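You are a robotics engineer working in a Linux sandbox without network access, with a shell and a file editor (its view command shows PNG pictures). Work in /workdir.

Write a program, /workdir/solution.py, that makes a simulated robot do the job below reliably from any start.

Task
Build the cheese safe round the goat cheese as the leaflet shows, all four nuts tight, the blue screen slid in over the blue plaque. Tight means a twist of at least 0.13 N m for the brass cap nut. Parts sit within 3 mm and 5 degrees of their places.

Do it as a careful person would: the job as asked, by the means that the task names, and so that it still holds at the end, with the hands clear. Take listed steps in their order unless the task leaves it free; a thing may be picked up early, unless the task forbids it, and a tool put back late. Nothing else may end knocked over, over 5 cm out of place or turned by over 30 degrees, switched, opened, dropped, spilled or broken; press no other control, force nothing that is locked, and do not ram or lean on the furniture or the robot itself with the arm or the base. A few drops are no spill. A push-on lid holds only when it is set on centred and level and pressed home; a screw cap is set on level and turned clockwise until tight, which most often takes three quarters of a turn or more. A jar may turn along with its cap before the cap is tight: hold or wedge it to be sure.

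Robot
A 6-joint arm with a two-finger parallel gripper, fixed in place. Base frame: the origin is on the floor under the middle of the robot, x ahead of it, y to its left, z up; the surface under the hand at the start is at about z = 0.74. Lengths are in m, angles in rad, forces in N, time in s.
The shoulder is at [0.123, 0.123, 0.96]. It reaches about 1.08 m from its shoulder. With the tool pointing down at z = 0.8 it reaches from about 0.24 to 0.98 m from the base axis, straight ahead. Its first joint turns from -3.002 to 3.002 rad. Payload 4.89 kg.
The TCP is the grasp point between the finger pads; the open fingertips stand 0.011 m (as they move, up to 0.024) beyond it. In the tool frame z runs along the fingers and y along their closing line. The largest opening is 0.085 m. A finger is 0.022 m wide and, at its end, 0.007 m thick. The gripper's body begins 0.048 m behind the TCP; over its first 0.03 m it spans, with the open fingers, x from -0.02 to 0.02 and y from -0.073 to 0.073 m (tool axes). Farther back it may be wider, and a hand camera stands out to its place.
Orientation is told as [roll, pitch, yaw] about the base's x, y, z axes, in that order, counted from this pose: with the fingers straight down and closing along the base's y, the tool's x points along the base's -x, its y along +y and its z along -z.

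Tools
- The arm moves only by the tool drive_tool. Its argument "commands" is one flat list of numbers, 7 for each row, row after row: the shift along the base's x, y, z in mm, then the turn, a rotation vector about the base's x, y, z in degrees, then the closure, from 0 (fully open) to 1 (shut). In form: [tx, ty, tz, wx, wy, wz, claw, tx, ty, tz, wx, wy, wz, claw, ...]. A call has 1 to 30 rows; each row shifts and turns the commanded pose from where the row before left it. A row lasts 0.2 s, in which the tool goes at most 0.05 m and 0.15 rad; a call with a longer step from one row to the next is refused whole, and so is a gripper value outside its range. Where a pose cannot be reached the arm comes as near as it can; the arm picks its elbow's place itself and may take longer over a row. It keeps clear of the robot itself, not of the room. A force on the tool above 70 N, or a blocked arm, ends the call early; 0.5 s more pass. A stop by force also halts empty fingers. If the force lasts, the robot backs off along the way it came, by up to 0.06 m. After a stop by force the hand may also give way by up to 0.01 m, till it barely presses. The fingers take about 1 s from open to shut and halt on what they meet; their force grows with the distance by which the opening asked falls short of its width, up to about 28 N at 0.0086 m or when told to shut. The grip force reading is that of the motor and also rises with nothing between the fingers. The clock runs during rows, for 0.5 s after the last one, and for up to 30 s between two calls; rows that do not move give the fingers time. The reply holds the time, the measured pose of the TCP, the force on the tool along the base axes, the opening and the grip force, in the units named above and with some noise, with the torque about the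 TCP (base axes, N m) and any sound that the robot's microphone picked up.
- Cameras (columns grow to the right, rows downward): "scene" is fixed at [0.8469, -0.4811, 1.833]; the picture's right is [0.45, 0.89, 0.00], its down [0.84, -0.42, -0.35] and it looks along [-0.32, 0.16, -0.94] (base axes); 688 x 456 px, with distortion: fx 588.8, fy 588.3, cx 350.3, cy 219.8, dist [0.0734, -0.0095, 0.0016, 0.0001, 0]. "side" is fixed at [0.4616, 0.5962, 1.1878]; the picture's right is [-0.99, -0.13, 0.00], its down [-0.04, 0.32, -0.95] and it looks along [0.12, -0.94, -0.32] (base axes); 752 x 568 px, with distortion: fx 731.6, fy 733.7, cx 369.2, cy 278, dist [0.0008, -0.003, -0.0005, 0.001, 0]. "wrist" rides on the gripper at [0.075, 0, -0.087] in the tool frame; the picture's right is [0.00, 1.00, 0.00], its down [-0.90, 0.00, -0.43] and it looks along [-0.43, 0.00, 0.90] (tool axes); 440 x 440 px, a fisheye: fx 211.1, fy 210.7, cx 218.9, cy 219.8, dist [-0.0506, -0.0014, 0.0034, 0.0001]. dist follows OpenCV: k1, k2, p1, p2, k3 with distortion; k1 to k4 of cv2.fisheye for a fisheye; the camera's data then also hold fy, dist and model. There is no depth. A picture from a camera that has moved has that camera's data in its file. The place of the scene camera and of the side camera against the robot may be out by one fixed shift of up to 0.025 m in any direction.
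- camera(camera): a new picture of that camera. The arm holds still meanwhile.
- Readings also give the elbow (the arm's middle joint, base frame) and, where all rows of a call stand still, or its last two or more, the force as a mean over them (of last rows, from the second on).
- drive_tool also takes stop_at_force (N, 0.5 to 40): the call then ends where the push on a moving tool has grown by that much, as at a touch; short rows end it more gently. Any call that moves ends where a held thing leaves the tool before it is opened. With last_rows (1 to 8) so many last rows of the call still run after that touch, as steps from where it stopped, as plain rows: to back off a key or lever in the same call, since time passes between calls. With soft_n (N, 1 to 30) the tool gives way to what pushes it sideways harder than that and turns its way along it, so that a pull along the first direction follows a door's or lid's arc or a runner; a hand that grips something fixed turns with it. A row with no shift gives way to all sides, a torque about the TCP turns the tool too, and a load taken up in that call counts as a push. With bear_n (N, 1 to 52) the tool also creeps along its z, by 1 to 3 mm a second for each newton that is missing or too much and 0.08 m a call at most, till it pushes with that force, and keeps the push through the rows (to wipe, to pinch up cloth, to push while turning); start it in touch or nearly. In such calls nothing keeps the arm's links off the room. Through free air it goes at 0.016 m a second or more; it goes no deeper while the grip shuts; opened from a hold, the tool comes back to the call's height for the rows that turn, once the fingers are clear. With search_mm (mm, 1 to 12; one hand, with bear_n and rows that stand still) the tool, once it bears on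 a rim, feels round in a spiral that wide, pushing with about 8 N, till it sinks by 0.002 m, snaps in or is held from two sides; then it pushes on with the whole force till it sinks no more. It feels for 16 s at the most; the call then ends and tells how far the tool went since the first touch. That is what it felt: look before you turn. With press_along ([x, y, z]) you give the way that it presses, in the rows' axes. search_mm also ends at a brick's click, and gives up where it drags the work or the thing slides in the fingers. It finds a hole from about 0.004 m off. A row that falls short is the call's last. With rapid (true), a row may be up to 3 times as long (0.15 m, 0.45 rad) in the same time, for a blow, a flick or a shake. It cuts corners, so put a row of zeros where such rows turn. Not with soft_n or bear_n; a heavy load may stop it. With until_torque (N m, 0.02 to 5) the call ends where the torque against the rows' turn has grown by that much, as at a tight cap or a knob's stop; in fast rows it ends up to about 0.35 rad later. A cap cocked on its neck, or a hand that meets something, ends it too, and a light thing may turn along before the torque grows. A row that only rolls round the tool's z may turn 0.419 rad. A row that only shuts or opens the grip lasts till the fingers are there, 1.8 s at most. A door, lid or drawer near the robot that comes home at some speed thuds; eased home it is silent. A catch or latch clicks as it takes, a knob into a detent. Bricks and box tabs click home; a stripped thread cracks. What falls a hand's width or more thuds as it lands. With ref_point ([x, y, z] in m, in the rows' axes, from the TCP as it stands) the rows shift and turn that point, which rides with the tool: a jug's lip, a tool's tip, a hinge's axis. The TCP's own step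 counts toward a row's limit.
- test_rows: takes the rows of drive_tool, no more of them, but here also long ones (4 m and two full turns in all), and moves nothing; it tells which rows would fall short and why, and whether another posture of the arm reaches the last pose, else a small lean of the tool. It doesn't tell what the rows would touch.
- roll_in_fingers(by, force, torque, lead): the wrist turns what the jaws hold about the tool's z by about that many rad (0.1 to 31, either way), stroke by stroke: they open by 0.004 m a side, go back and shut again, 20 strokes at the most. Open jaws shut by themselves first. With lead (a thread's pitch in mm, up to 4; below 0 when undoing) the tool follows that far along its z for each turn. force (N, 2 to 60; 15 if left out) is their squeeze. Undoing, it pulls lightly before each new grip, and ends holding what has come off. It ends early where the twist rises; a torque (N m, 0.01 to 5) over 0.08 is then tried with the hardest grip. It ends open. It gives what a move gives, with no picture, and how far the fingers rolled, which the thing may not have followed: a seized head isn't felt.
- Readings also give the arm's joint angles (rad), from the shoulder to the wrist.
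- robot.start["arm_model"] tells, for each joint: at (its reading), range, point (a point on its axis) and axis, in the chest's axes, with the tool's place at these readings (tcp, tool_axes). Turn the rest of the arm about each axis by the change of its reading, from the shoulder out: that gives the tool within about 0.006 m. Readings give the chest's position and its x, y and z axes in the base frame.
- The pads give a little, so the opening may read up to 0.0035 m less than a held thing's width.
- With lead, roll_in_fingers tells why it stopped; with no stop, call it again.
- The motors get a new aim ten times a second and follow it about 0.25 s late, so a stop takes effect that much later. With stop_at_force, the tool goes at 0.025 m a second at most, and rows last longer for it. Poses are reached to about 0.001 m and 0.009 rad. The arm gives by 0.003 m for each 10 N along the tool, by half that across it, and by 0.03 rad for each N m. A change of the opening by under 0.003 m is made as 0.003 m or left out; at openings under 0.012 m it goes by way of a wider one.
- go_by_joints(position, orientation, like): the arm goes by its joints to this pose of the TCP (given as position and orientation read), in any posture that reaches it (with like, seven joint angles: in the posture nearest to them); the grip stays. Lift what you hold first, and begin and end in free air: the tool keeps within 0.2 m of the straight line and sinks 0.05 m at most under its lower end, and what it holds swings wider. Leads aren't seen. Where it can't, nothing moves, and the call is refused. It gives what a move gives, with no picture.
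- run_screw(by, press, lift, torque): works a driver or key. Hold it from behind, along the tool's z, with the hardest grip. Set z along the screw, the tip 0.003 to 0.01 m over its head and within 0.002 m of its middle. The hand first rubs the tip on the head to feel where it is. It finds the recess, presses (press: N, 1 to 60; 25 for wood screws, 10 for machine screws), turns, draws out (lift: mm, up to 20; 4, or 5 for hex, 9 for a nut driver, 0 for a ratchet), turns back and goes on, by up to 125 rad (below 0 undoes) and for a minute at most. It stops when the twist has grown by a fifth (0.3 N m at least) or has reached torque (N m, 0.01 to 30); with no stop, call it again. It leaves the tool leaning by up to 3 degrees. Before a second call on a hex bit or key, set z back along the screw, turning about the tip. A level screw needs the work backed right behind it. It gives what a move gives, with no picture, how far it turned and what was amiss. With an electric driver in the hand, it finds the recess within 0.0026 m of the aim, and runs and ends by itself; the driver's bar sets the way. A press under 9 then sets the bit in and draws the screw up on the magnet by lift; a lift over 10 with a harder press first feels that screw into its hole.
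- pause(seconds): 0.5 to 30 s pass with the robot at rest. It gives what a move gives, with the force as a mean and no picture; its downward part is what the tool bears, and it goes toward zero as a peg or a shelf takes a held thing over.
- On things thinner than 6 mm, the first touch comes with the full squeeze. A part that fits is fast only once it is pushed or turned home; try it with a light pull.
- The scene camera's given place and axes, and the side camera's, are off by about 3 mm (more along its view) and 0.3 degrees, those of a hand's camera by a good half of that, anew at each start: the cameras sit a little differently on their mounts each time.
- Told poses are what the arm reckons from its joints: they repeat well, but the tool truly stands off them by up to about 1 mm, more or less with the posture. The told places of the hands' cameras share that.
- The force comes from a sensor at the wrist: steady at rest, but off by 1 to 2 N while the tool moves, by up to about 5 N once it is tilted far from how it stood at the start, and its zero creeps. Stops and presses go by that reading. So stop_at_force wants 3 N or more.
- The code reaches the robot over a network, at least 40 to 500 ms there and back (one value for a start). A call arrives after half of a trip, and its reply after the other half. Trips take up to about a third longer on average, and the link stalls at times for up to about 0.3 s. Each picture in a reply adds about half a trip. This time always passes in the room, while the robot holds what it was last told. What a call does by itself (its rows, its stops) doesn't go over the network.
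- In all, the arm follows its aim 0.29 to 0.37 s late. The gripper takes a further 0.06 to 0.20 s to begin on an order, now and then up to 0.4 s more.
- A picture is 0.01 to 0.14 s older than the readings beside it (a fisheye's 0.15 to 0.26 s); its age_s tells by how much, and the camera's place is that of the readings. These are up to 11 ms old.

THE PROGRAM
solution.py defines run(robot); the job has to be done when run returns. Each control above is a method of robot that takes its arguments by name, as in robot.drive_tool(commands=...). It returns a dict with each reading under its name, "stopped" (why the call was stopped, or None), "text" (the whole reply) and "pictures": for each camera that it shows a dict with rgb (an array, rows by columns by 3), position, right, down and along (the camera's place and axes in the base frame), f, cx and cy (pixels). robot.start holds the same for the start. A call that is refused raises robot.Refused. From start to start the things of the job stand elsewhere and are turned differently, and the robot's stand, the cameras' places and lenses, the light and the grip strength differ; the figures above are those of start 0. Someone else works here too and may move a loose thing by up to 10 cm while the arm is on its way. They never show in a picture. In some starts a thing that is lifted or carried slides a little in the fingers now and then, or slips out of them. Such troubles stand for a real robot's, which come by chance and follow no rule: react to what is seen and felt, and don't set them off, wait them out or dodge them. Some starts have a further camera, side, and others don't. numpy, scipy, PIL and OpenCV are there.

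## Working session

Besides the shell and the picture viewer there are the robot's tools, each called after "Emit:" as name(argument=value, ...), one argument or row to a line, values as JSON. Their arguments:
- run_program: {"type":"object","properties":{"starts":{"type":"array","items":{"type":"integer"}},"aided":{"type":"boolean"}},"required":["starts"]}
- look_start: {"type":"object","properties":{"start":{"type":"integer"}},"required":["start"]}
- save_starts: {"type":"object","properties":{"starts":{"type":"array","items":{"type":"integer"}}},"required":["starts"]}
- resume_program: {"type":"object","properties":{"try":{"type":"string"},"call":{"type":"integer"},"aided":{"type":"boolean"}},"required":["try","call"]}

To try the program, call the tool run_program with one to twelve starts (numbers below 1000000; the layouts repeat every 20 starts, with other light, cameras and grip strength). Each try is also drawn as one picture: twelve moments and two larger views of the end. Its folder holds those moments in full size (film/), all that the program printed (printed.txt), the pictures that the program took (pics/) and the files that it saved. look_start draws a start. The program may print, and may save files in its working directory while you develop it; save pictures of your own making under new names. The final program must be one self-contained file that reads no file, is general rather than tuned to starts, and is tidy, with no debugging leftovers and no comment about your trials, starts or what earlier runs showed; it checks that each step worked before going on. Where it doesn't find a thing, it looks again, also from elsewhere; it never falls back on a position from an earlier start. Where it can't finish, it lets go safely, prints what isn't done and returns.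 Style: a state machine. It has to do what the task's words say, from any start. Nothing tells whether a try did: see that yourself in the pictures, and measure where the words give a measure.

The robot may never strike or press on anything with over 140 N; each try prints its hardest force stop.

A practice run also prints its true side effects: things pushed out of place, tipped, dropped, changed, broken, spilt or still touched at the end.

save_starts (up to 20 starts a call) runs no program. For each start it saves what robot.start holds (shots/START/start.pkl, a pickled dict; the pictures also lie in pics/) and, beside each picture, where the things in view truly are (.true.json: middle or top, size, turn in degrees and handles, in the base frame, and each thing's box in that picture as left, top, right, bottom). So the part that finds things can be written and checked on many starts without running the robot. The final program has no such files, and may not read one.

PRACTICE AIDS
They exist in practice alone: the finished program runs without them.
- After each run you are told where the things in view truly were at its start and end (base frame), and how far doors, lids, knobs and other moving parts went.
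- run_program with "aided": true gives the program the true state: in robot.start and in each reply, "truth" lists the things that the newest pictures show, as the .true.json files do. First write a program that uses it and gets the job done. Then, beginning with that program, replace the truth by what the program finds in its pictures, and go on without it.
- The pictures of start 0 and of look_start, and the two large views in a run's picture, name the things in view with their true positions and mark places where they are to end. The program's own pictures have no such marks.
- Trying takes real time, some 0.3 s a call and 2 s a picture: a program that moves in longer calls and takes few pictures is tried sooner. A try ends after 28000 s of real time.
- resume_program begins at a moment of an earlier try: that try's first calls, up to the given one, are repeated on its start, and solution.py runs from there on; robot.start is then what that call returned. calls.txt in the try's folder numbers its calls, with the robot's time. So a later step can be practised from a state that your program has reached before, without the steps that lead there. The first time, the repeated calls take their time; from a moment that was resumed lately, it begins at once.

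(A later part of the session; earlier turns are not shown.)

```bash
cd /workdir && ls && cat build.sh && wc -l src/*.py && cat src/10_geometry.py src/20_parts.py
```

```text
build.sh
cal004.pkl
cam0.py
core.py
dev.py
lib0.py
pics
runs
shots
solution.py
src
start0
t1.py
t2.py
t3.py
t4.py
t5.py
t_cal.py
truth.py
v
vw.py
#!/bin/bash
cd /workdir; cat src/[0-9]*.py > core.py
  155 src/10_geometry.py
   67 src/20_parts.py
  259 src/30_vision.py
  202 src/40_detect.py
  683 total
import functools
import itertools

import cv2
import numpy as np
from scipy import ndimage
from scipy.spatial import ConvexHull
from scipy.spatial.transform import Rotation

MM = 0.001
DEG = np.pi / 180
QUARTER = np.pi / 2
UP = np.array([0.0, 0.0, 1.0])


# ---------------------------------------------------------------- rigid poses (4 x 4)

def pose(place=(0, 0, 0), turn=(0, 0, 0)):
    """The pose with this origin and this rotation vector."""
    matrix = np.eye(4)
    matrix[:3, :3] = cv2.Rodrigues(np.array(turn, float))[0]
    matrix[:3, 3] = place
    return matrix


def level(x, y, z, yaw=0.0):
    return pose((x, y, z), (0, 0, yaw))


def inverse(matrix):
    result = np.eye(4)
    result[:3, :3] = matrix[:3, :3].T
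    result[:3, 3] = -matrix[:3, :3].T @ matrix[:3, 3]
    return result


def carry(matrix, points):
    return np.asarray(points, float) @ matrix[:3, :3].T + matrix[:3, 3]


def shifted(matrix, by):
    return pose(by) @ matrix


def turn_of(matrix):
    return Rotation.from_matrix(matrix[:3, :3]).as_rotvec()


def yaw_of(matrix):
    """The heading of a pose's y axis less a quarter turn; holds for the tool pointing down too."""
    return np.arctan2(-matrix[0, 1], matrix[1, 1])


def tilt_of(matrix):
    return np.arccos(np.clip(matrix[2, 2], -1, 1))


def wrap(angle, period=2 * np.pi):
    return (angle + period / 2) % period - period / 2


def bearing(place):
    return np.arctan2(place[1], place[0])


def heading(angle):
    return np.array([np.cos(angle), np.sin(angle), 0.0])


def unit(vectors):
    return vectors / (np.linalg.norm(vectors, axis=-1, keepdims=True) + 1e-12)


def apart(a, b):
    """The distance of two poses in plan view."""
    return np.linalg.norm(a[:2, 3] - b[:2, 3])


DOWN = pose(turn=(0, np.pi, 0))


def tool_down(place, yaw):
    return level(*place, yaw) @ DOWN


# ---------------------------------------------------------------- shapes

class Solid:
    """A convex body: its bounding planes and its edges."""

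    def __init__(self, points):
        self.points = np.asarray(points, float)
        hull = ConvexHull(self.points)
        self.planes, face = np.unique(np.round(hull.equations, 7) + 0.0, axis=0, return_inverse=True)
        face = face.ravel()
        ends, sides = [], []
        for i, j in itertools.product(range(len(face)), range(3)):
            other = hull.neighbors[i, j]
            if other > i and face[i] != face[other]:
                ends.append(self.points[np.delete(hull.simplices[i], j)])
                sides.append((face[i], face[other]))
        self.ends, self.sides = np.array(ends), np.array(sides)

    def outline(self, eye):
        """The edges that bound the body as seen from the eye."""
        front = self.planes[:, :3] @ eye + self.planes[:, 3] > 0
        return self.ends[front[self.sides[:, 0]] != front[self.sides[:, 1]]]

    def hides(self, eye, points, grow=0.0):
        """Which of the lines from the eye to these points pass through the body."""
        start = self.planes[:, :3] @ eye + self.planes[:, 3] - grow
        slope = (points - eye) @ self.planes[:, :3].T
        cut = -start / np.where(np.abs(slope) < 1e-12, 1e-12, slope)
        enter = np.where(slope < 0, cut, 0).max(axis=1)
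        leave = np.where(slope >= 0, cut, 1).min(axis=1)
        return enter < np.minimum(leave, 1)

    def distance(self, points):
        """A lower bound of the points' distances from the body, negative inside."""
        return (points @ self.planes[:, :3].T + self.planes[:, 3]).max(axis=1)


def box(xs, ys, zs):
    """A box between these limits, in mm."""
    return Solid(np.array(list(itertools.product(xs, ys, zs))) * MM)


def turned(*rings, corners=16):
    """A body of revolution from (radius, height) pairs, in mm."""
    angles = np.arange(corners) * 2 * np.pi / corners
    return Solid(np.array([(r * np.cos(a), r * np.sin(a), z) for r, z in rings for a in angles]) * MM)


def polygon(corners, z, contrast):
    """Edges round a level patch whose corners run anticlockwise, in mm."""
    points = np.array([(x, y, z) for x, y in corners]) * MM
    return [(a, b, contrast) for a, b in zip(points, np.roll(points, -1, axis=0))]


def rectangle(x, y, half_x, half_y, z, contrast):
    signs = ((-1, -1), (1, -1), (1, 1), (-1, 1))
    return polygon([(x + i * half_x, y + j * half_y) for i, j in signs], z, contrast)


def circle(x, y, radius, z, contrast):
    angles = np.arange(12) * np.pi / 6
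    return polygon(zip(x + 1.03 * radius * np.cos(angles), y + 1.03 * radius * np.sin(angles)), z, contrast)


class Shape:
    """Convex bodies, the contrast of their outline, and further edges on their top faces."""

    def __init__(self, solids, contrast=None, marks=()):
        self.solids, self.contrast, self.marks = solids, contrast, list(marks)
        self.points = np.vstack([solid.points for solid in solids])

# ---------------------------------------------------------------- the kit (mm, each part from the middle of its underside)

TABLE = 0.741
PITCH = 80
CORNERS = ((-1, -1), (1, -1), (1, 1), (-1, 1))
RACK_SLOTS = (-57, -19, 19, 57)

BOARD = box((-104, 104), (-104, 104), (0, 16))
RODS = [box((i * PITCH - 2.5, i * PITCH + 2.5), (j * PITCH - 2.5, j * PITCH + 2.5), (16, 154)) for i, j in CORNERS]
BASE = Shape([BOARD], 'wood', rectangle(0, 0, 50.1, 50.1, 16.8, 'straw'))
BASE_WITH_RODS = Shape([BOARD] + RODS)

POST_TOP = ((-15, -15), (15, -15), (15, -4), (10.5, -4), (10.5, 4), (15, 4),
            (15, 15), (4, 15), (4, 10.5), (-4, 10.5), (-4, 15), (-15, 15))
POST_BODY = [box((-15, 15), (-15, 15), (0, 124))]
POST_BLANK = Shape(POST_BODY, 'wood', circle(0, 0, 3.4, 124, 'dark') + rectangle(0, 0, 15, 15, 124, 'any'))
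POST = Shape(POST_BODY, 'wood', circle(0, 0, 3.4, 124, 'dark') * 2 + polygon(POST_TOP, 124, 'any'))

PANE = box((-68.5, 68.5), (-3, 3), (0, 119))
TAB = box((-24, 24), (-3, 3), (119, 158))
FLY_SCREEN = Shape([PANE], None, rectangle(0, 0, 68.5, 3, 119, 'wood'))
BLUE_SCREEN = Shape([PANE, TAB], None, rectangle(0, 0, 68.5, 3, 119, 'blue') + rectangle(0, 0, 14, 3, 158, 'blue')[::2])
RACK = Shape([box((-80, 80), (-75, 75), (0, 32))], 'dark')

HANDLE = Solid([(i * x * MM, j * 9 * MM, z * MM) for i, j in CORNERS for x, z in ((38, 8), (33, 31), (28, 35))])
ROOF_SLOT = rectangle(0, -PITCH, 69.5, 4, 8, 'dark')
ROOF = Shape([box((-102, 102), (-102, 102), (0, 8)), HANDLE], 'wood', ROOF_SLOT)

NUT = Shape([turned((9.2, 0), (9.2, 18), (5, 20.4), (1, 21))], 'brass')
CHEESE = Shape([turned((24, 0), (26.5, 4), (26.5, 29), (24, 32.5))], 'wood')
LEAFLET = Shape([Solid([(x * MM, y * MM, z * MM) for x in (-212, 212) for y, z in ((-96, 0), (97, 0), (92, 266))])])


# ---------------------------------------------------------------- the hand (tool frame)

MOUNT = pose((0.0751, 0, -0.0872)) @ pose(turn=(0, -0.4444, 0)) @ pose(turn=(0, 0, QUARTER))
WIDEST = 0.085


def fingertip(opening):
    """How far the fingertips stand beyond the TCP at this opening."""
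    return -0.033 + np.sqrt(0.057 ** 2 - (opening / 2 - 0.006) ** 2)


def gripper_shape(opening):
    return gripper_of(round(opening / MM))


@functools.cache
def gripper_of(millimetres):
    half, tip = millimetres / 2, fingertip(millimetres * MM) / MM

    def plate(side, half_x, outline):
        return Solid([(x * MM, side * y * MM, z * MM) for y, z in outline for x in (-half_x, half_x)])

    solids = [box((-20, 20), (-40, 40), (-100, -46))]
    for side in (-1, 1):
        solids += [
            plate(side, 11, [(half, tip), (half + 7, tip), (half + 13, tip - 7), (half + 13, tip - 42), (half, tip - 42)]),
            plate(side, 19.5, [(half + 1, tip - 38), (half + 13, tip - 38), (19, -70), (6, -70)]),
            plate(side, 14, [(half + 13, tip - 42), (half + 28, tip - 43), (61 + half / 3.5, -62 - half / 3),
                             (61 + half / 3.5, -95), (30, -95)])]
    return Shape(solids)


WRIST = Shape([turned((39, -98), (45, -240)), box((-55, -30), (-17, 17), (-125, -80)), box((38, 97), (-14, 14), (-125, -81))])
```

```bash
cd /workdir && cat src/30_vision.py
```

```text
# ---------------------------------------------------------------- pictures

CONTRASTS = {
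    'dark': (-0.33, -0.33, -0.33),
    'wood': (1.0, 0.0, -1.0),
    'straw': (-0.5, 1.0, -0.5),
    'brass': (0.6, 0.4, -1.0),
    'blue': (-1.0, 0.0, 1.0),
    'any': (0.0, 0.0, 0.0),
}


def within(values, low, high, soft):
    return np.clip(0.5 + np.minimum(values - low, high - values) / soft, 0, 1)


# Surfaces by brightness (the table's is 1) and the logarithms of red over green and green over blue.
SURFACES = {
    'light': lambda light, a, b: light,
    'table': lambda light, a, b: within(a, -0.05, 0.045, 0.03) * within(b, -0.06, 0.04, 0.03) * within(light, 0.45, 9, 0.1),
    'straw': lambda light, a, b: within(a, 0.03, 0.17, 0.04) * within(b, 0.31, 0.56, 0.06) * within(light, 0.5, 9, 0.1),
    'wood': lambda light, a, b: within(a, 0.09, 0.5, 0.05) * within(b - a, -0.06, 0.26, 0.08) * within(b, 0.14, 9, 0.06),
    'oak': lambda light, a, b: within(a, 0.185, 0.5, 0.05) * within(b - a, -0.03, 0.26, 0.08) * within(light, 0.25, 9, 0.1),
    'pine': lambda light, a, b: within(a, 0.09, 0.21, 0.04) * within(b - a, 0.01, 0.2, 0.06) * within(light, 0.55, 9, 0.15),
    'brass': lambda light, a, b: within(a, 0.05, 0.4, 0.05) * within(b - a, 0.4, 9, 0.16) * within(light, 0.25, 9, 0.1),
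    'blue': lambda light, a, b: within(a + b, -9, -0.22, 0.15) * within(light, 0.08, 9, 0.04),
    'dark': lambda light, a, b: within(light, -9, 0.45, 0.15),
    'rind': lambda light, a, b: within(a, -0.01, 0.07, 0.03) * within(b, 0.035, 0.16, 0.03) * within(light, 0.6, 9, 0.1),
    'print': lambda light, a, b: np.maximum(within(a + b, 0.12, 9, 0.08), within(light, -9, 0.5, 0.1)),
}


class View:
    """A picture with its camera. A hand picture also knows the tool's pose and the fingers' opening."""

    def __init__(self, picture, opening=None, mount=MOUNT, white=None):
        self.lens = np.array([picture['f'], picture.get('fy', picture['f'])])
        self.middle = np.array([picture['cx'], picture['cy']])
        self.dist = np.zeros(5)
        self.dist[:len(picture.get('dist', ()))] = picture.get('dist', ())
        self.fisheye = picture.get('model') == 'fisheye'
        self.camera = np.eye(4)
        axes = np.array([picture['right'], picture['down'], picture['along']], float).T
        self.camera[:3, :3] = Rotation.from_matrix(axes).as_matrix()
        self.camera[:3, 3] = picture['position']
        self.screens, self.maps = [], {}
        self.tool = None
        if opening is not None:
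            self.tool = self.camera @ inverse(MOUNT)
            self.camera = self.tool @ mount
            self.screens = [(gripper_shape(opening), self.tool)]
        raw = np.asarray(picture['rgb'], np.float32)
        self.white, brightness = table_white(raw, white)
        self.rgb = raw / (self.white * brightness).astype(np.float32)
        self.size = np.array(raw.shape[1::-1])

    @property
    def eye(self):
        return self.camera[:3, 3]

    def pixels(self, local):
        """The pixels of points given in the camera's frame."""
        k = self.dist
        if self.fisheye:
            radius = np.hypot(local[..., 0], local[..., 1]) + 1e-12
            angle = np.arctan2(radius, local[..., 2])
            square = np.minimum(angle, 1.6) ** 2
            gain = angle / radius * (1 + square * (k[0] + square * (k[1] + square * (k[2] + square * k[3]))))
            return local[..., :2] * gain[..., None] * self.lens + self.middle
        x, y = (np.clip(local[..., i] / np.maximum(local[..., 2], 1e-6), -1.5, 1.5) for i in (0, 1))
        square = x * x + y * y
        gain = 1 + square * (k[0] + square * (k[1] + square * k[4]))
        flat = np.stack([x * gain + 2 * k[2] * x * y + k[3] * (square + 2 * x * x),
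                         y * gain + 2 * k[3] * x * y + k[2] * (square + 2 * y * y)], axis=-1)
        return flat * self.lens + self.middle

    def project(self, points):
        return self.pixels(carry(inverse(self.camera), points))

    def framed(self, pixels, margin=4):
        if self.fisheye:
            return np.linalg.norm(pixels - (self.size - 1) / 2, axis=-1) < self.size[0] / 2 - margin
        return np.all((pixels > margin) & (pixels < self.size - 1 - margin), axis=-1)

    def sees(self, points, others=(), grow=1.5 * MM):
        """Which points lie in the picture and are hidden neither by the hand nor by these (shape, pose)."""
        flat = np.reshape(points, (-1, 3))
        seen = self.framed(self.project(flat))
        for shape, where in self.screens + list(others):
            back = inverse(where)
            eye, local = carry(back, self.eye), carry(back, flat[seen])
            hidden = np.zeros(len(local), bool)
            for solid in shape.solids:
                hidden |= solid.hides(eye, local, grow)
            seen[np.flatnonzero(seen)[hidden]] = False
        return seen.reshape(np.shape(points)[:-1])

    def colours(self, points):
        return sample(self.rgb, self.project(points))

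    def clear(self):
        """The pixels that show the room, not the hand or what it holds."""
        grid = np.dstack(np.meshgrid(np.arange(self.size[0]), np.arange(self.size[1])))
        mask = self.framed(grid).astype(np.uint8)
        shares = np.linspace(0, 1, 7)[:, None, None]
        for shape, where in self.screens:
            for solid in shape.solids:
                points = solid.ends[:, 0] * shares + solid.ends[:, 1] * (1 - shares)
                pixels = self.project(carry(where, points.reshape(-1, 3)))
                cv2.fillConvexPoly(mask, cv2.convexHull(pixels.astype(np.int32)), 0)
        return cv2.erode(mask, np.ones((7, 7), np.uint8)).astype(np.float32)

    def map_of(self, kind):
        """For each pixel, how much it looks like this kind of surface, from 0 to 1."""
        if kind not in self.maps:
            red, green, blue = np.moveaxis(cv2.GaussianBlur(self.rgb, (0, 0), 0.7) + 0.02, 2, 0)
            self.maps[kind] = SURFACES[kind]((red + green + blue) / 3, np.log(red / green), np.log(green / blue))
        return self.maps[kind]


def sample(image, pixels, how=cv2.INTER_LINEAR):
    flat = np.reshape(pixels, (-1, 2)).astype(np.float32)
    count = len(flat)
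    grid = np.pad(flat, ((0, 1024 - count % 1024), (0, 0))).reshape(-1, 1024, 2)
    values = cv2.remap(image, grid[..., 0], grid[..., 1], how, borderMode=cv2.BORDER_REPLICATE)
    return values.reshape((-1,) + image.shape[2:])[:count].reshape(np.shape(pixels)[:-1] + image.shape[2:])


def table_white(raw, white=None):
    """The colour cast and the brightness of the pale table top in a picture."""
    pixels = cv2.blur(raw, (5, 5))[::3, ::3].reshape(-1, 3) + 1.0
    shade = pixels / (1.0 if white is None else white)
    pale = (shade.max(axis=1) - shade.min(axis=1) < 0.2 * shade.max(axis=1)) & (shade.mean(axis=1) > 70)
    if pale.sum() < 50:
        return (np.ones(3) if white is None else white), 170.0
    pixels = pixels[pale]
    bright = pixels[pixels.mean(axis=1) >= np.percentile(pixels.mean(axis=1), 50)]
    if white is None:
        white = np.median(bright / bright.mean(axis=1, keepdims=True), axis=0)
    return white, np.median(bright.mean(axis=1))


# ---------------------------------------------------------------- fitting shapes to edges

class Edges:
    """Points along the edges of a shape that a view should show, in the shape's frame."""

    def __init__(self, view, shape, where, others=(), spacing=2.5):
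        self.view = view
        eye = carry(inverse(where), view.eye)
        lines = [(a, b, contrast, np.cross(UP, b - a), False) for a, b, contrast in shape.marks if eye[2] > a[2]]
        for solid in shape.solids if shape.contrast else ():
            middle = solid.points.mean(axis=0)
            for a, b in solid.outline(eye):
                across = np.cross(b - a, a - eye)
                lines.append((a, b, shape.contrast, across * np.sign(across @ (middle - a)), True))
        rows = []
        for a, b, contrast, inward, is_outline in lines:
            length = np.linalg.norm(np.diff(view.project(carry(where, [a, b])), axis=0))
            count = int(np.clip(length / spacing + 0.5, 1, 60))
            trim = min(0.4, 1.5 / max(length, 1e-6)) if count > 2 else 0.0
            for share in trim + (1 - 2 * trim) * (np.arange(count) + 0.5) / count:
                rows.append([*(a + share * (b - a)), *unit(b - a), *unit(inward), *CONTRASTS[contrast], is_outline])
        rows = np.array(rows).reshape(-1, 13)
        points, inward, is_outline = rows[:, :3], rows[:, 6:9], rows[:, 12:] > 0
        keep = view.sees(carry(where, points), others)
        outside = points - inward * 0.3 * MM
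        probe = np.where(is_outline, eye + 3 * (outside - eye), points + UP * 0.3 * MM)
        for solid in shape.solids:
            keep &= ~solid.hides(eye, probe)
        rows = rows[keep]
        self.points, self.along, self.inward, self.contrast = rows[:, :3], rows[:, 3:6], rows[:, 6:9], rows[:, 9:12]

    def lay(self, local):
        """The points' pixels and inward normals, with the shape at this pose in the camera's frame."""
        stack = np.array([self.points, self.points + self.along * 1e-4, self.points + self.inward * 1e-4])
        pixels, ahead, within = self.view.pixels(carry(local, stack))
        normals = unit((ahead - pixels)[:, ::-1] * (-1, 1))
        return pixels, normals * np.sign(np.sum(normals * (within - pixels), axis=1, keepdims=True))

    def steps(self, pixels, normals, offsets):
        """How strongly the picture steps the expected way at these offsets along the normals."""
        sideways = np.array([-1.0, 0.0, 1.0])[:, None, None, None] * (normals[:, ::-1] * (-1, 1))[:, None]
        places = pixels[:, None] + offsets[:, None] * normals[:, None] + sideways
        half = 0.75 * normals[:, None]
        change = (sample(self.view.rgb, places + half, cv2.INTER_CUBIC)
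                  - sample(self.view.rgb, places - half, cv2.INTER_CUBIC)).mean(axis=0)
        signed = np.einsum('noc,nc->no', change, self.contrast)
        return np.where(self.contrast.any(axis=1)[:, None], signed, np.linalg.norm(change, axis=2) * 0.6)

    def match(self, local, reach):
        """The nearest strong edge to each point: its pixel, the normal and a weight."""
        pixels, normals = self.lay(local)
        offsets = np.arange(-reach - 0.5, reach + 0.75, 0.5)
        steps = self.steps(pixels, normals, offsets)
        inner = steps[:, 1:-1]
        peaks = (inner >= steps[:, :-2]) & (inner > steps[:, 2:])
        ranking = np.where(peaks, inner, 0) * np.exp(-0.5 * (offsets[1:-1] / reach) ** 2)
        best, rows = ranking.argmax(axis=1) + 1, np.arange(len(pixels))
        before, top, after = steps[rows, best - 1], steps[rows, best], steps[rows, best + 1]
        fine = np.clip(0.5 * (before - after) / np.minimum(before - 2 * top + after, -1e-6), -0.5, 0.5)
        weights = np.clip((top - 0.015) / 0.05, 0, 1) * (ranking.max(axis=1) > 0)
        return pixels + (offsets[best] + 0.5 * fine)[:, None] * normals, normals, weights

    def score(self, local):
        """The mean evidence for the edges with the shape at this pose."""
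        pixels, normals = self.lay(local)
        steps = self.steps(pixels, normals, np.array([-1.0, 0.0, 1.0])).max(axis=1)
        return np.mean(np.clip(steps / 0.12, -0.3, 1))


def adjust(edge_sets, locals_of, spreads, reaches=(5, 3, 2, 1.5), start=None):
    """Fits parameters to edges.

    locals_of(values) gives each set's pose in its camera's frame; the values are drawn to zero as
    far as their spreads allow. Returns the values and the share of edge points that were met.
    """
    spreads = np.asarray(spreads, float)
    values = np.zeros(len(spreads)) if start is None else np.array(start, float)
    if sum(len(edges.points) for edges in edge_sets) < 6:
        return values, 0.0
    for reach in reaches:
        matches = [edges.match(local, reach) if len(edges.points) else None
                   for edges, local in zip(edge_sets, locals_of(values))]
        weights = np.concatenate([match[2] for match in matches if match])

        def misses(trial):
            return np.concatenate([np.sum((edges.view.pixels(carry(local, edges.points)) - match[0]) * match[1], axis=1)
                                   for edges, local, match in zip(edge_sets, locals_of(trial), matches) if match])

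        errors = misses(values)
        slopes = np.array([(misses(values + step) - errors) / 1e-5 for step in np.eye(len(values)) * 1e-5]).T
        change = np.zeros(len(values))
        for scale in (0.6 * reach, 0.4 * reach, 0.3 * reach, 0.3 * reach):
            trust = weights / (1 + ((errors + slopes @ change) / scale) ** 2) ** 2
            change = -np.linalg.solve(slopes.T @ (slopes * trust[:, None]) + np.diag(spreads ** -2),
                                      slopes.T @ (errors * trust) + values * spreads ** -2)
        values = values + change
    return values, np.mean((weights > 0.2) & (np.abs(misses(values)) < 1.0))


ON_TABLE = (20 * MM, 20 * MM, 1e-6, 1e-6, 1e-6, 0.3)


def fit(views, shape, where, spreads=ON_TABLE, others=(), reaches=(5, 3, 2)):
    """Refines a pose by shifts along and turns about its own axes. Returns it with the share of edges met."""
    values = None

    def moved(trial):
        return where @ pose(trial[:3], trial[3:])

    for stage in (reaches, (1.5, 1.5)):
        now = where if values is None else moved(values)
        edge_sets = [Edges(view, shape, now, others) for view in views]
        values, share = adjust(edge_sets, lambda trial: [inverse(view.camera) @ moved(trial) for view in views],
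                               spreads, stage, values)
    return moved(values), share
```

```bash
cd /workdir && cat src/40_detect.py; cat dev.py vw.py t5.py
```

```text
# ---------------------------------------------------------------- finding things

def surface(views, kind, points):
    """How much these points look like a kind of surface, from -1 to 1, and 0 where no view shows them."""
    total, weight = 0.0, 0.01
    for view in views:
        pixels = view.project(points)
        steepness = np.clip(unit(view.eye - points)[..., 2], 0, 1)
        trust = sample(view.clear, pixels) * view.framed(pixels) * steepness ** 4
        total = total + trust * (2 * sample(view.map_of(kind), pixels) - 1)
        weight = weight + trust
    return (total / weight).astype(np.float32)


def plan_grid(centre, half, step, z):
    offsets = np.arange(-round(half / step), round(half / step) + 1) * step
    xs, ys = np.meshgrid(centre[0] + offsets, centre[1] + offsets, indexing='ij')
    return np.dstack([xs, ys, np.full_like(xs, z)])


def peaks(scores, least, spacing):
    """The indices of the local maxima above a level, best first."""
    found = np.argwhere((scores == ndimage.maximum_filter(scores, 2 * spacing + 1)) & (scores > least))
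    kept = []
    for index in sorted(map(tuple, found), key=lambda index: -scores[index]):
        if all(np.hypot(index[0] - i, index[1] - j) > spacing for i, j in kept):
            kept.append(index)
    return kept


def spots(xs, ys):
    return np.array(list(itertools.product(xs, ys)), float)


def ring(radius, count=12):
    return np.array([radius * heading(angle)[:2] for angle in np.arange(count) * 2 * np.pi / count])


def frame(half, count=4):
    side = spots(np.linspace(-half, half, count + 1)[:-1], [-half])
    return np.vstack([side @ level(0, 0, 0, k * QUARTER)[:2, :2].T for k in range(4)])


def search(views, probes, centre, half, floor, step, yaws=(0.0,), least=0.5):
    """Slides and turns a pattern over the table. Returns (score, pose) pairs, best first.

    A probe is (kind of surface, height in mm, spots in mm, weight); a negative weight asks for anything else.
    """
    margin = int(max(np.linalg.norm(probe[2], axis=1).max() for probe in probes) * MM / step) + 2
    size = 2 * round(half / step) + 1
    maps = [surface(views, kind, plan_grid(centre, (size // 2 + margin) * step, step, floor + z * MM))
            for kind, z, _, _ in probes]
    best, best_yaw = np.full((size, size), -9.0, np.float32), np.zeros((size, size))
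    for yaw in yaws:
        scores = np.zeros((size, size), np.float32)
        for values, (_, _, places, weight) in zip(maps, probes):
            cells = np.round(places @ level(0, 0, 0, yaw)[:2, :2].T * MM / step).astype(int) + margin
            scores += sum(values[i:i + size, j:j + size] for i, j in cells) * np.float32(weight / len(cells))
        best_yaw[scores > best] = yaw
        best = np.maximum(best, scores)
    best = cv2.GaussianBlur(best, (0, 0), 0.7) / sum(abs(probe[3]) for probe in probes)
    grid = plan_grid(centre, size // 2 * step, step, floor)
    return [(best[index], level(*grid[index], best_yaw[index])) for index in peaks(best, least, int(0.014 / step) + 1)]


def turns(degrees, period=360):
    return np.arange(0, period, degrees) * DEG


def nearest_view(views, where):
    """The view that looks most steeply down on a place that it shows."""
    point = where[:3, 3] + UP * 0.02
    return max(views, key=lambda view: unit(view.eye - point)[2] + view.sees(point[None])[0])


def find_base(views, centre, half, floor):
    """The base's pose, to within a quarter turn."""
    probes = [('straw', 17, frame(43), 2), ('straw', 17, frame(58), -1), ('oak', 16, frame(60), 1),
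              ('oak', 16, frame(97, 6), 1), ('oak', 8, frame(116, 6), -0.5)]
    for _, where in search(views, probes, centre, half, floor, 5 * MM, turns(5, 90), 0.45)[:1]:
        where, share = fit([nearest_view(views, where)], BASE, where, reaches=(7, 5, 3, 2))
        if share > 0.5:
            return where
    return None


def find_roof(views, centre, half, floor):
    probes = [('pine', 8, frame(96, 6), 2), ('pine', 8, frame(58), 1), ('pine', 8, frame(110, 6), -1)]
    for _, where in search(views, probes, centre, half, floor, 5 * MM, turns(4, 90), 0.45)[:1]:
        view = nearest_view(views, where)
        where, _ = fit([view], Shape(ROOF.solids[:1], 'wood'), where, reaches=(8, 5, 3, 2))
        slot = np.array([(x, -PITCH, 8) for x in range(-60, 61, 10)]) * MM
        sides = [where @ level(0, 0, 0, k * QUARTER) for k in range(4)]
        marks = [surface(views, 'pine', carry(side, slot)).mean() for side in sides]
        where, share = fit([view], ROOF, sides[np.argmin(marks)], reaches=(3, 2))
        if share > 0.5 and np.sort(marks)[1] - min(marks) > 0.4:
            return where
    return None


def rack_slot(rack, slot):
    return rack @ level(0, RACK_SLOTS[slot] * MM, 5 * MM)


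def find_rack(views, centre, half, floor, filled):
    """The rack's pose; filled tells which slots hold a screen, the last one being the blue screen's."""
    rails = range(-60, 61, 15)
    probes = [('dark', 32, np.vstack([frame(70), frame(40)]), 2), ('dark', 16, frame(92), -1)]
    if any(filled[:3]):
        probes.append(('pine', 124, spots(rails, [y for y, full in zip(RACK_SLOTS[:3], filled) if full]), 1.5))
    if filled[3]:
        probes += [('blue', 121, spots(rails, RACK_SLOTS[3:]), 1), ('blue', 155, spots((-15, 0, 15), RACK_SLOTS[3:]), 0.5)]
    for _, where in search(views, probes, centre, half, floor, 5 * MM, turns(6), 0.1)[:1]:
        yaws = yaw_of(where) + np.arange(-8, 9) * DEG
        for _, where in search(views, probes, where[:3, 3], 0.014, floor, 2 * MM, yaws, 0.3)[:1]:
            return where
    return None


def find_leaflet(views, centre, half, floor):
    probes = []
    for up, drawn, blank, weight in ((45, (-118, -101, -84, 80, 103, 126), (-180, -155, -45, 25, 45, 160, 185), 2),
                                     (125, (-155, -52, 52), (-103, 103, 135, 165), 1),
                                     (205, (-155, -52, 25, 52, 80, 155), (-108,), 0.5)):
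        y, z = -94 + up * np.cos(55 * DEG), up * np.sin(55 * DEG)
        probes += [('print', z, spots(drawn, (y - 7, y + 7)), weight), ('table', z, spots(blank, (y - 7, y + 7)), weight)]
    yaws = bearing(centre) - QUARTER + np.arange(-48, 49, 4) * DEG
    found = search(views, probes, centre, half, floor, 8 * MM, yaws, 0.55)
    return found[0][1] if found else None


def find_nuts(views, centre, half, floor):
    probes = [('brass', 13, np.vstack([ring(4, 6), [(0, 0)]]), 2), ('brass', 13, ring(18), -1)]
    found = []
    for _, where in search(views, probes, centre, half, floor, 2.5 * MM, least=0.3)[:8]:
        where, share = fit([nearest_view(views, where)], NUT, where, ON_TABLE[:5] + (1e-6,), reaches=(4, 3, 2))
        if share > 0.5:
            found.append(where)
    return found


def find_cheese(views, centre, half, floor, ground='table'):
    probes = [('rind', 32, np.vstack([ring(10, 6), ring(20)]), 2), (ground, 10, ring(40, 16), 1)]
    for _, where in search(views, probes, centre, half, floor, 3 * MM, least=0.45)[:1]:
        return where
    return None


def find_bores(view, centre, half, floor):
    """Dark dots in oak at the height of a standing post's top."""
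    step = 1.25 * MM
    grid = plan_grid(centre, half, step, floor + 124 * MM)
    pixels = view.project(grid)
    light, oak = sample(view.map_of('light'), pixels), sample(view.map_of('oak'), pixels)
    radius = np.hypot(*np.mgrid[-8:9, -8:9]) * step
    core, rim = (zone.astype(np.float32) / zone.sum() for zone in (radius < 2.1 * MM, (radius > 6 * MM) & (radius < 9.5 * MM)))
    darkest_rim = cv2.erode(light, (rim > 0).astype(np.uint8))
    scores = (1 - cv2.filter2D(light, -1, core) / np.maximum(darkest_rim, 0.05)) * cv2.filter2D(oak, -1, rim) ** 2
    scores *= sample(view.clear, pixels) * view.framed(pixels) * (unit(view.eye - grid)[..., 2] > 0.55)
    return [level(*grid[index][:2], floor) for index in peaks(scores, 0.1, 12)[:16]]


def groove_turn(views, where):
    """Turns a post's pose so that the grooves face its x and y. Returns it and how clear that is."""
    marks = []
    for side in (where @ level(0, 0, 0, k * QUARTER) for k in range(4)):
        groove = carry(side, np.array([(x, y, 124) for x in (12, 13.5) for y in (-2, 0, 2)]) * MM)
        beside = carry(side, np.array([(12.5, -8.5, 124), (12.5, 8.5, 124), (8, 0, 124)]) * MM)
        marks.append(np.mean([np.linalg.norm(np.log(view.colours(groove) + 0.05) - np.log(view.colours(beside) + 0.05).mean(axis=0),
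                                             axis=1).mean() for view in views]))
    pairs = [min(marks[k], marks[(k + 1) % 4]) - max(marks[(k + 2) % 4], marks[(k + 3) % 4]) for k in range(4)]
    return where @ level(0, 0, 0, np.argmax(pairs) * QUARTER), max(pairs)


def fit_post(view, where):
    """A standing post's pose from its bore's place. Returns it, the share of edges met and how clear its grooves are."""
    options = [where @ level(0, 0, 0, yaw) for yaw in turns(6, 90)]
    top = Shape(POST_BODY, None, rectangle(0, 0, 15, 15, 124, 'any'))
    sets = [Edges(view, top, option) for option in options]
    scores = [edges.score(inverse(view.camera) @ option) if len(edges.points) > 5 else -1 for edges, option in zip(sets, options)]
    where, _ = fit([view], POST_BLANK, options[np.argmax(scores)], reaches=(3, 2))
    where, clarity = groove_turn([view], where)
    where, share = fit([view], POST, where, reaches=(2,))
    return where, share, clarity


def find_posts(views, centre, half, floor):
    """The poses of the standing posts."""
    body = np.array([(x, y, z) for x, y in ring(7, 4) for z in (25, 50, 75, 100, 122)]) * MM
    found = []
    for where in [bore for view in views for bore in find_bores(view, centre, half, floor)]:
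        points = carry(where, body)
        showing = [view for view in views if view.sees(points).all()]
        if not showing or any(apart(where, other) < 0.02 for other in found):
            continue
        if min(sample(view.map_of('wood'), view.project(points)).mean() for view in showing) > 0.7:
            where, share, _ = fit_post(nearest_view(showing, where), where)
            if share > 0.55:
                found.append(where)
    return found
import pickle,cv2,numpy as np,time
from core import *
from vw import load,sheet
def overlay(view,items,scale=3,crop=None,others=()):
    im=np.clip(view.rgb*190,0,255).astype(np.uint8)
    im=cv2.resize(im,None,fx=scale,fy=scale,interpolation=cv2.INTER_CUBIC)
    allp=[]
    for shape,where in items:
        e=Edges(view,shape,where,others)
        if not len(e.points): continue
        px,n=e.lay(inverse(view.camera)@where); allp.append(px)
        for p in px: cv2.circle(im,tuple(np.round((p+0.5)*scale-0.5).astype(int).tolist()),1,(0,255,0),-1)
    if crop and allp:
        p=np.vstack(allp); lo=np.maximum((p.min(0)-crop)*scale,0).astype(int); hi=((p.max(0)+crop)*scale).astype(int)
        im=im[lo[1]:hi[1],lo[0]:hi[0]]
    return im
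def things(S):
    seen=[]
    for p in S.values():
        for x in p['read'].get('truth',[]):
            if not any(x['name']==y['name'] and np.linalg.norm(np.subtract(x['centre'],y['centre']))<0.003 for y in seen): seen.append(x)
    return seen
def tp(x,z=None): return level(x['centre'][0],x['centre'][1],x['foot_top_z'][0] if z is None else z,x['yaw']*DEG)
import pickle,sys,cv2,numpy as np
def load(f): return {p['name']:p for p in pickle.load(open(f,'rb'))}
def sheet(ims,out,cols=3,size=None):
    ims=[np.ascontiguousarray(i) for i in ims]
    if size: ims=[cv2.resize(i,(size,int(size*i.shape[0]/i.shape[1])),interpolation=cv2.INTER_CUBIC) for i in ims]
    h=max(i.shape[0] for i in ims); w=max(i.shape[1] for i in ims)
    ims=[np.pad(i,((0,h-i.shape[0]),(0,w-i.shape[1]),(0,0))) for i in ims]
    while len(ims)%cols: ims.append(np.zeros_like(ims[0]))
    cv2.imwrite(out,np.vstack([np.hstack(ims[j:j+cols]) for j in range(0,len(ims),cols)])[:,:,::-1])
from dev import *
import sys
np.set_printoptions(suppress=True,linewidth=200,precision=1)
def err(w,t,per=360):
    if w is None: return 'NONE'
    d=(w[:2,3]-t[:2,3])*1000; return '%.1f/%.1f'%(np.linalg.norm(d),np.degrees(wrap(yaw_of(w)-yaw_of(t),per*DEG)))
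def errs(ws,ts,per=360):
    return [err(w,min(ts,key=lambda t:apart(w,t)),per) for w in ws]
for s in range(10):
    S=load(f'runs/004_start{s}/shots.pkl'); mount,base=pickle.load(open('cal004.pkl','rb'))[s]; T=things(S)
    g=lambda n:[tp(x) for x in T if x['name']==n]
    white=View(S['first'],0.085).white
    V=lambda n:View(S[n],0.085,mount,white)
    vs=[V('survey%d'%k) for k in range(3)]; c=base[:3,3]; F=0.74; t0=time.time()
    print(s,'base1',err(find_base([View(S['first'],0.085)],[0.5,-0.1],0.6,F),base,90),'scene',err(find_base([View(S['scene'])],[0.5,-0.1],0.6,F),base,90),
      'roof',err(find_roof(vs,c,0.6,F),g('slotted roof board')[0]),'rack',err(find_rack(vs,c,0.6,F,[1]*4),g('screen holder')[0]@level(0,0,0,QUARTER)),
      'leaf',err(find_leaflet(vs,c+0.3*heading(bearing(c)),0.35,F),g('leaflet')[0]),'cheese',err(find_cheese(vs,c,0.65,F),g('dry goat cheese')[0],1e-3),
      'nuts',errs(find_nuts(vs,c,0.65,F),g('brass cap nut'),1e-3),'posts',errs(find_posts(vs,c,0.65,F),g('grooved post')),'%.1fs'%(time.time()-t0))
    r=[]
    for k in range(4):
        v=V('post%d'%k); ws=find_posts([v],v.eye,0.14,F); w=min(ws,key=lambda w:apart(w,v.camera)); w,sh,cl=fit_post(v,w)
        r.append((errs([w],g('grooved post'))[0],len(ws),'%.2f %.2f'%(sh,cl)))
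    v=V('rack'); v2=V('roof'); v3=V('cheese'); v4=V('nut0')
    print('   close',r,'rack',err(find_rack([v],v.eye,0.15,F,[1]*4),g('screen holder')[0]@level(0,0,0,QUARTER)),'roof',err(find_roof([v2],v2.eye,0.15,F),g('slotted roof board')[0]),
      'ch',err(find_cheese([v3],v3.eye,0.15,F),g('dry goat cheese')[0],1e-3),'nut',errs(find_nuts([v4],v4.eye,0.15,F),g('brass cap nut'),1e-3))
```

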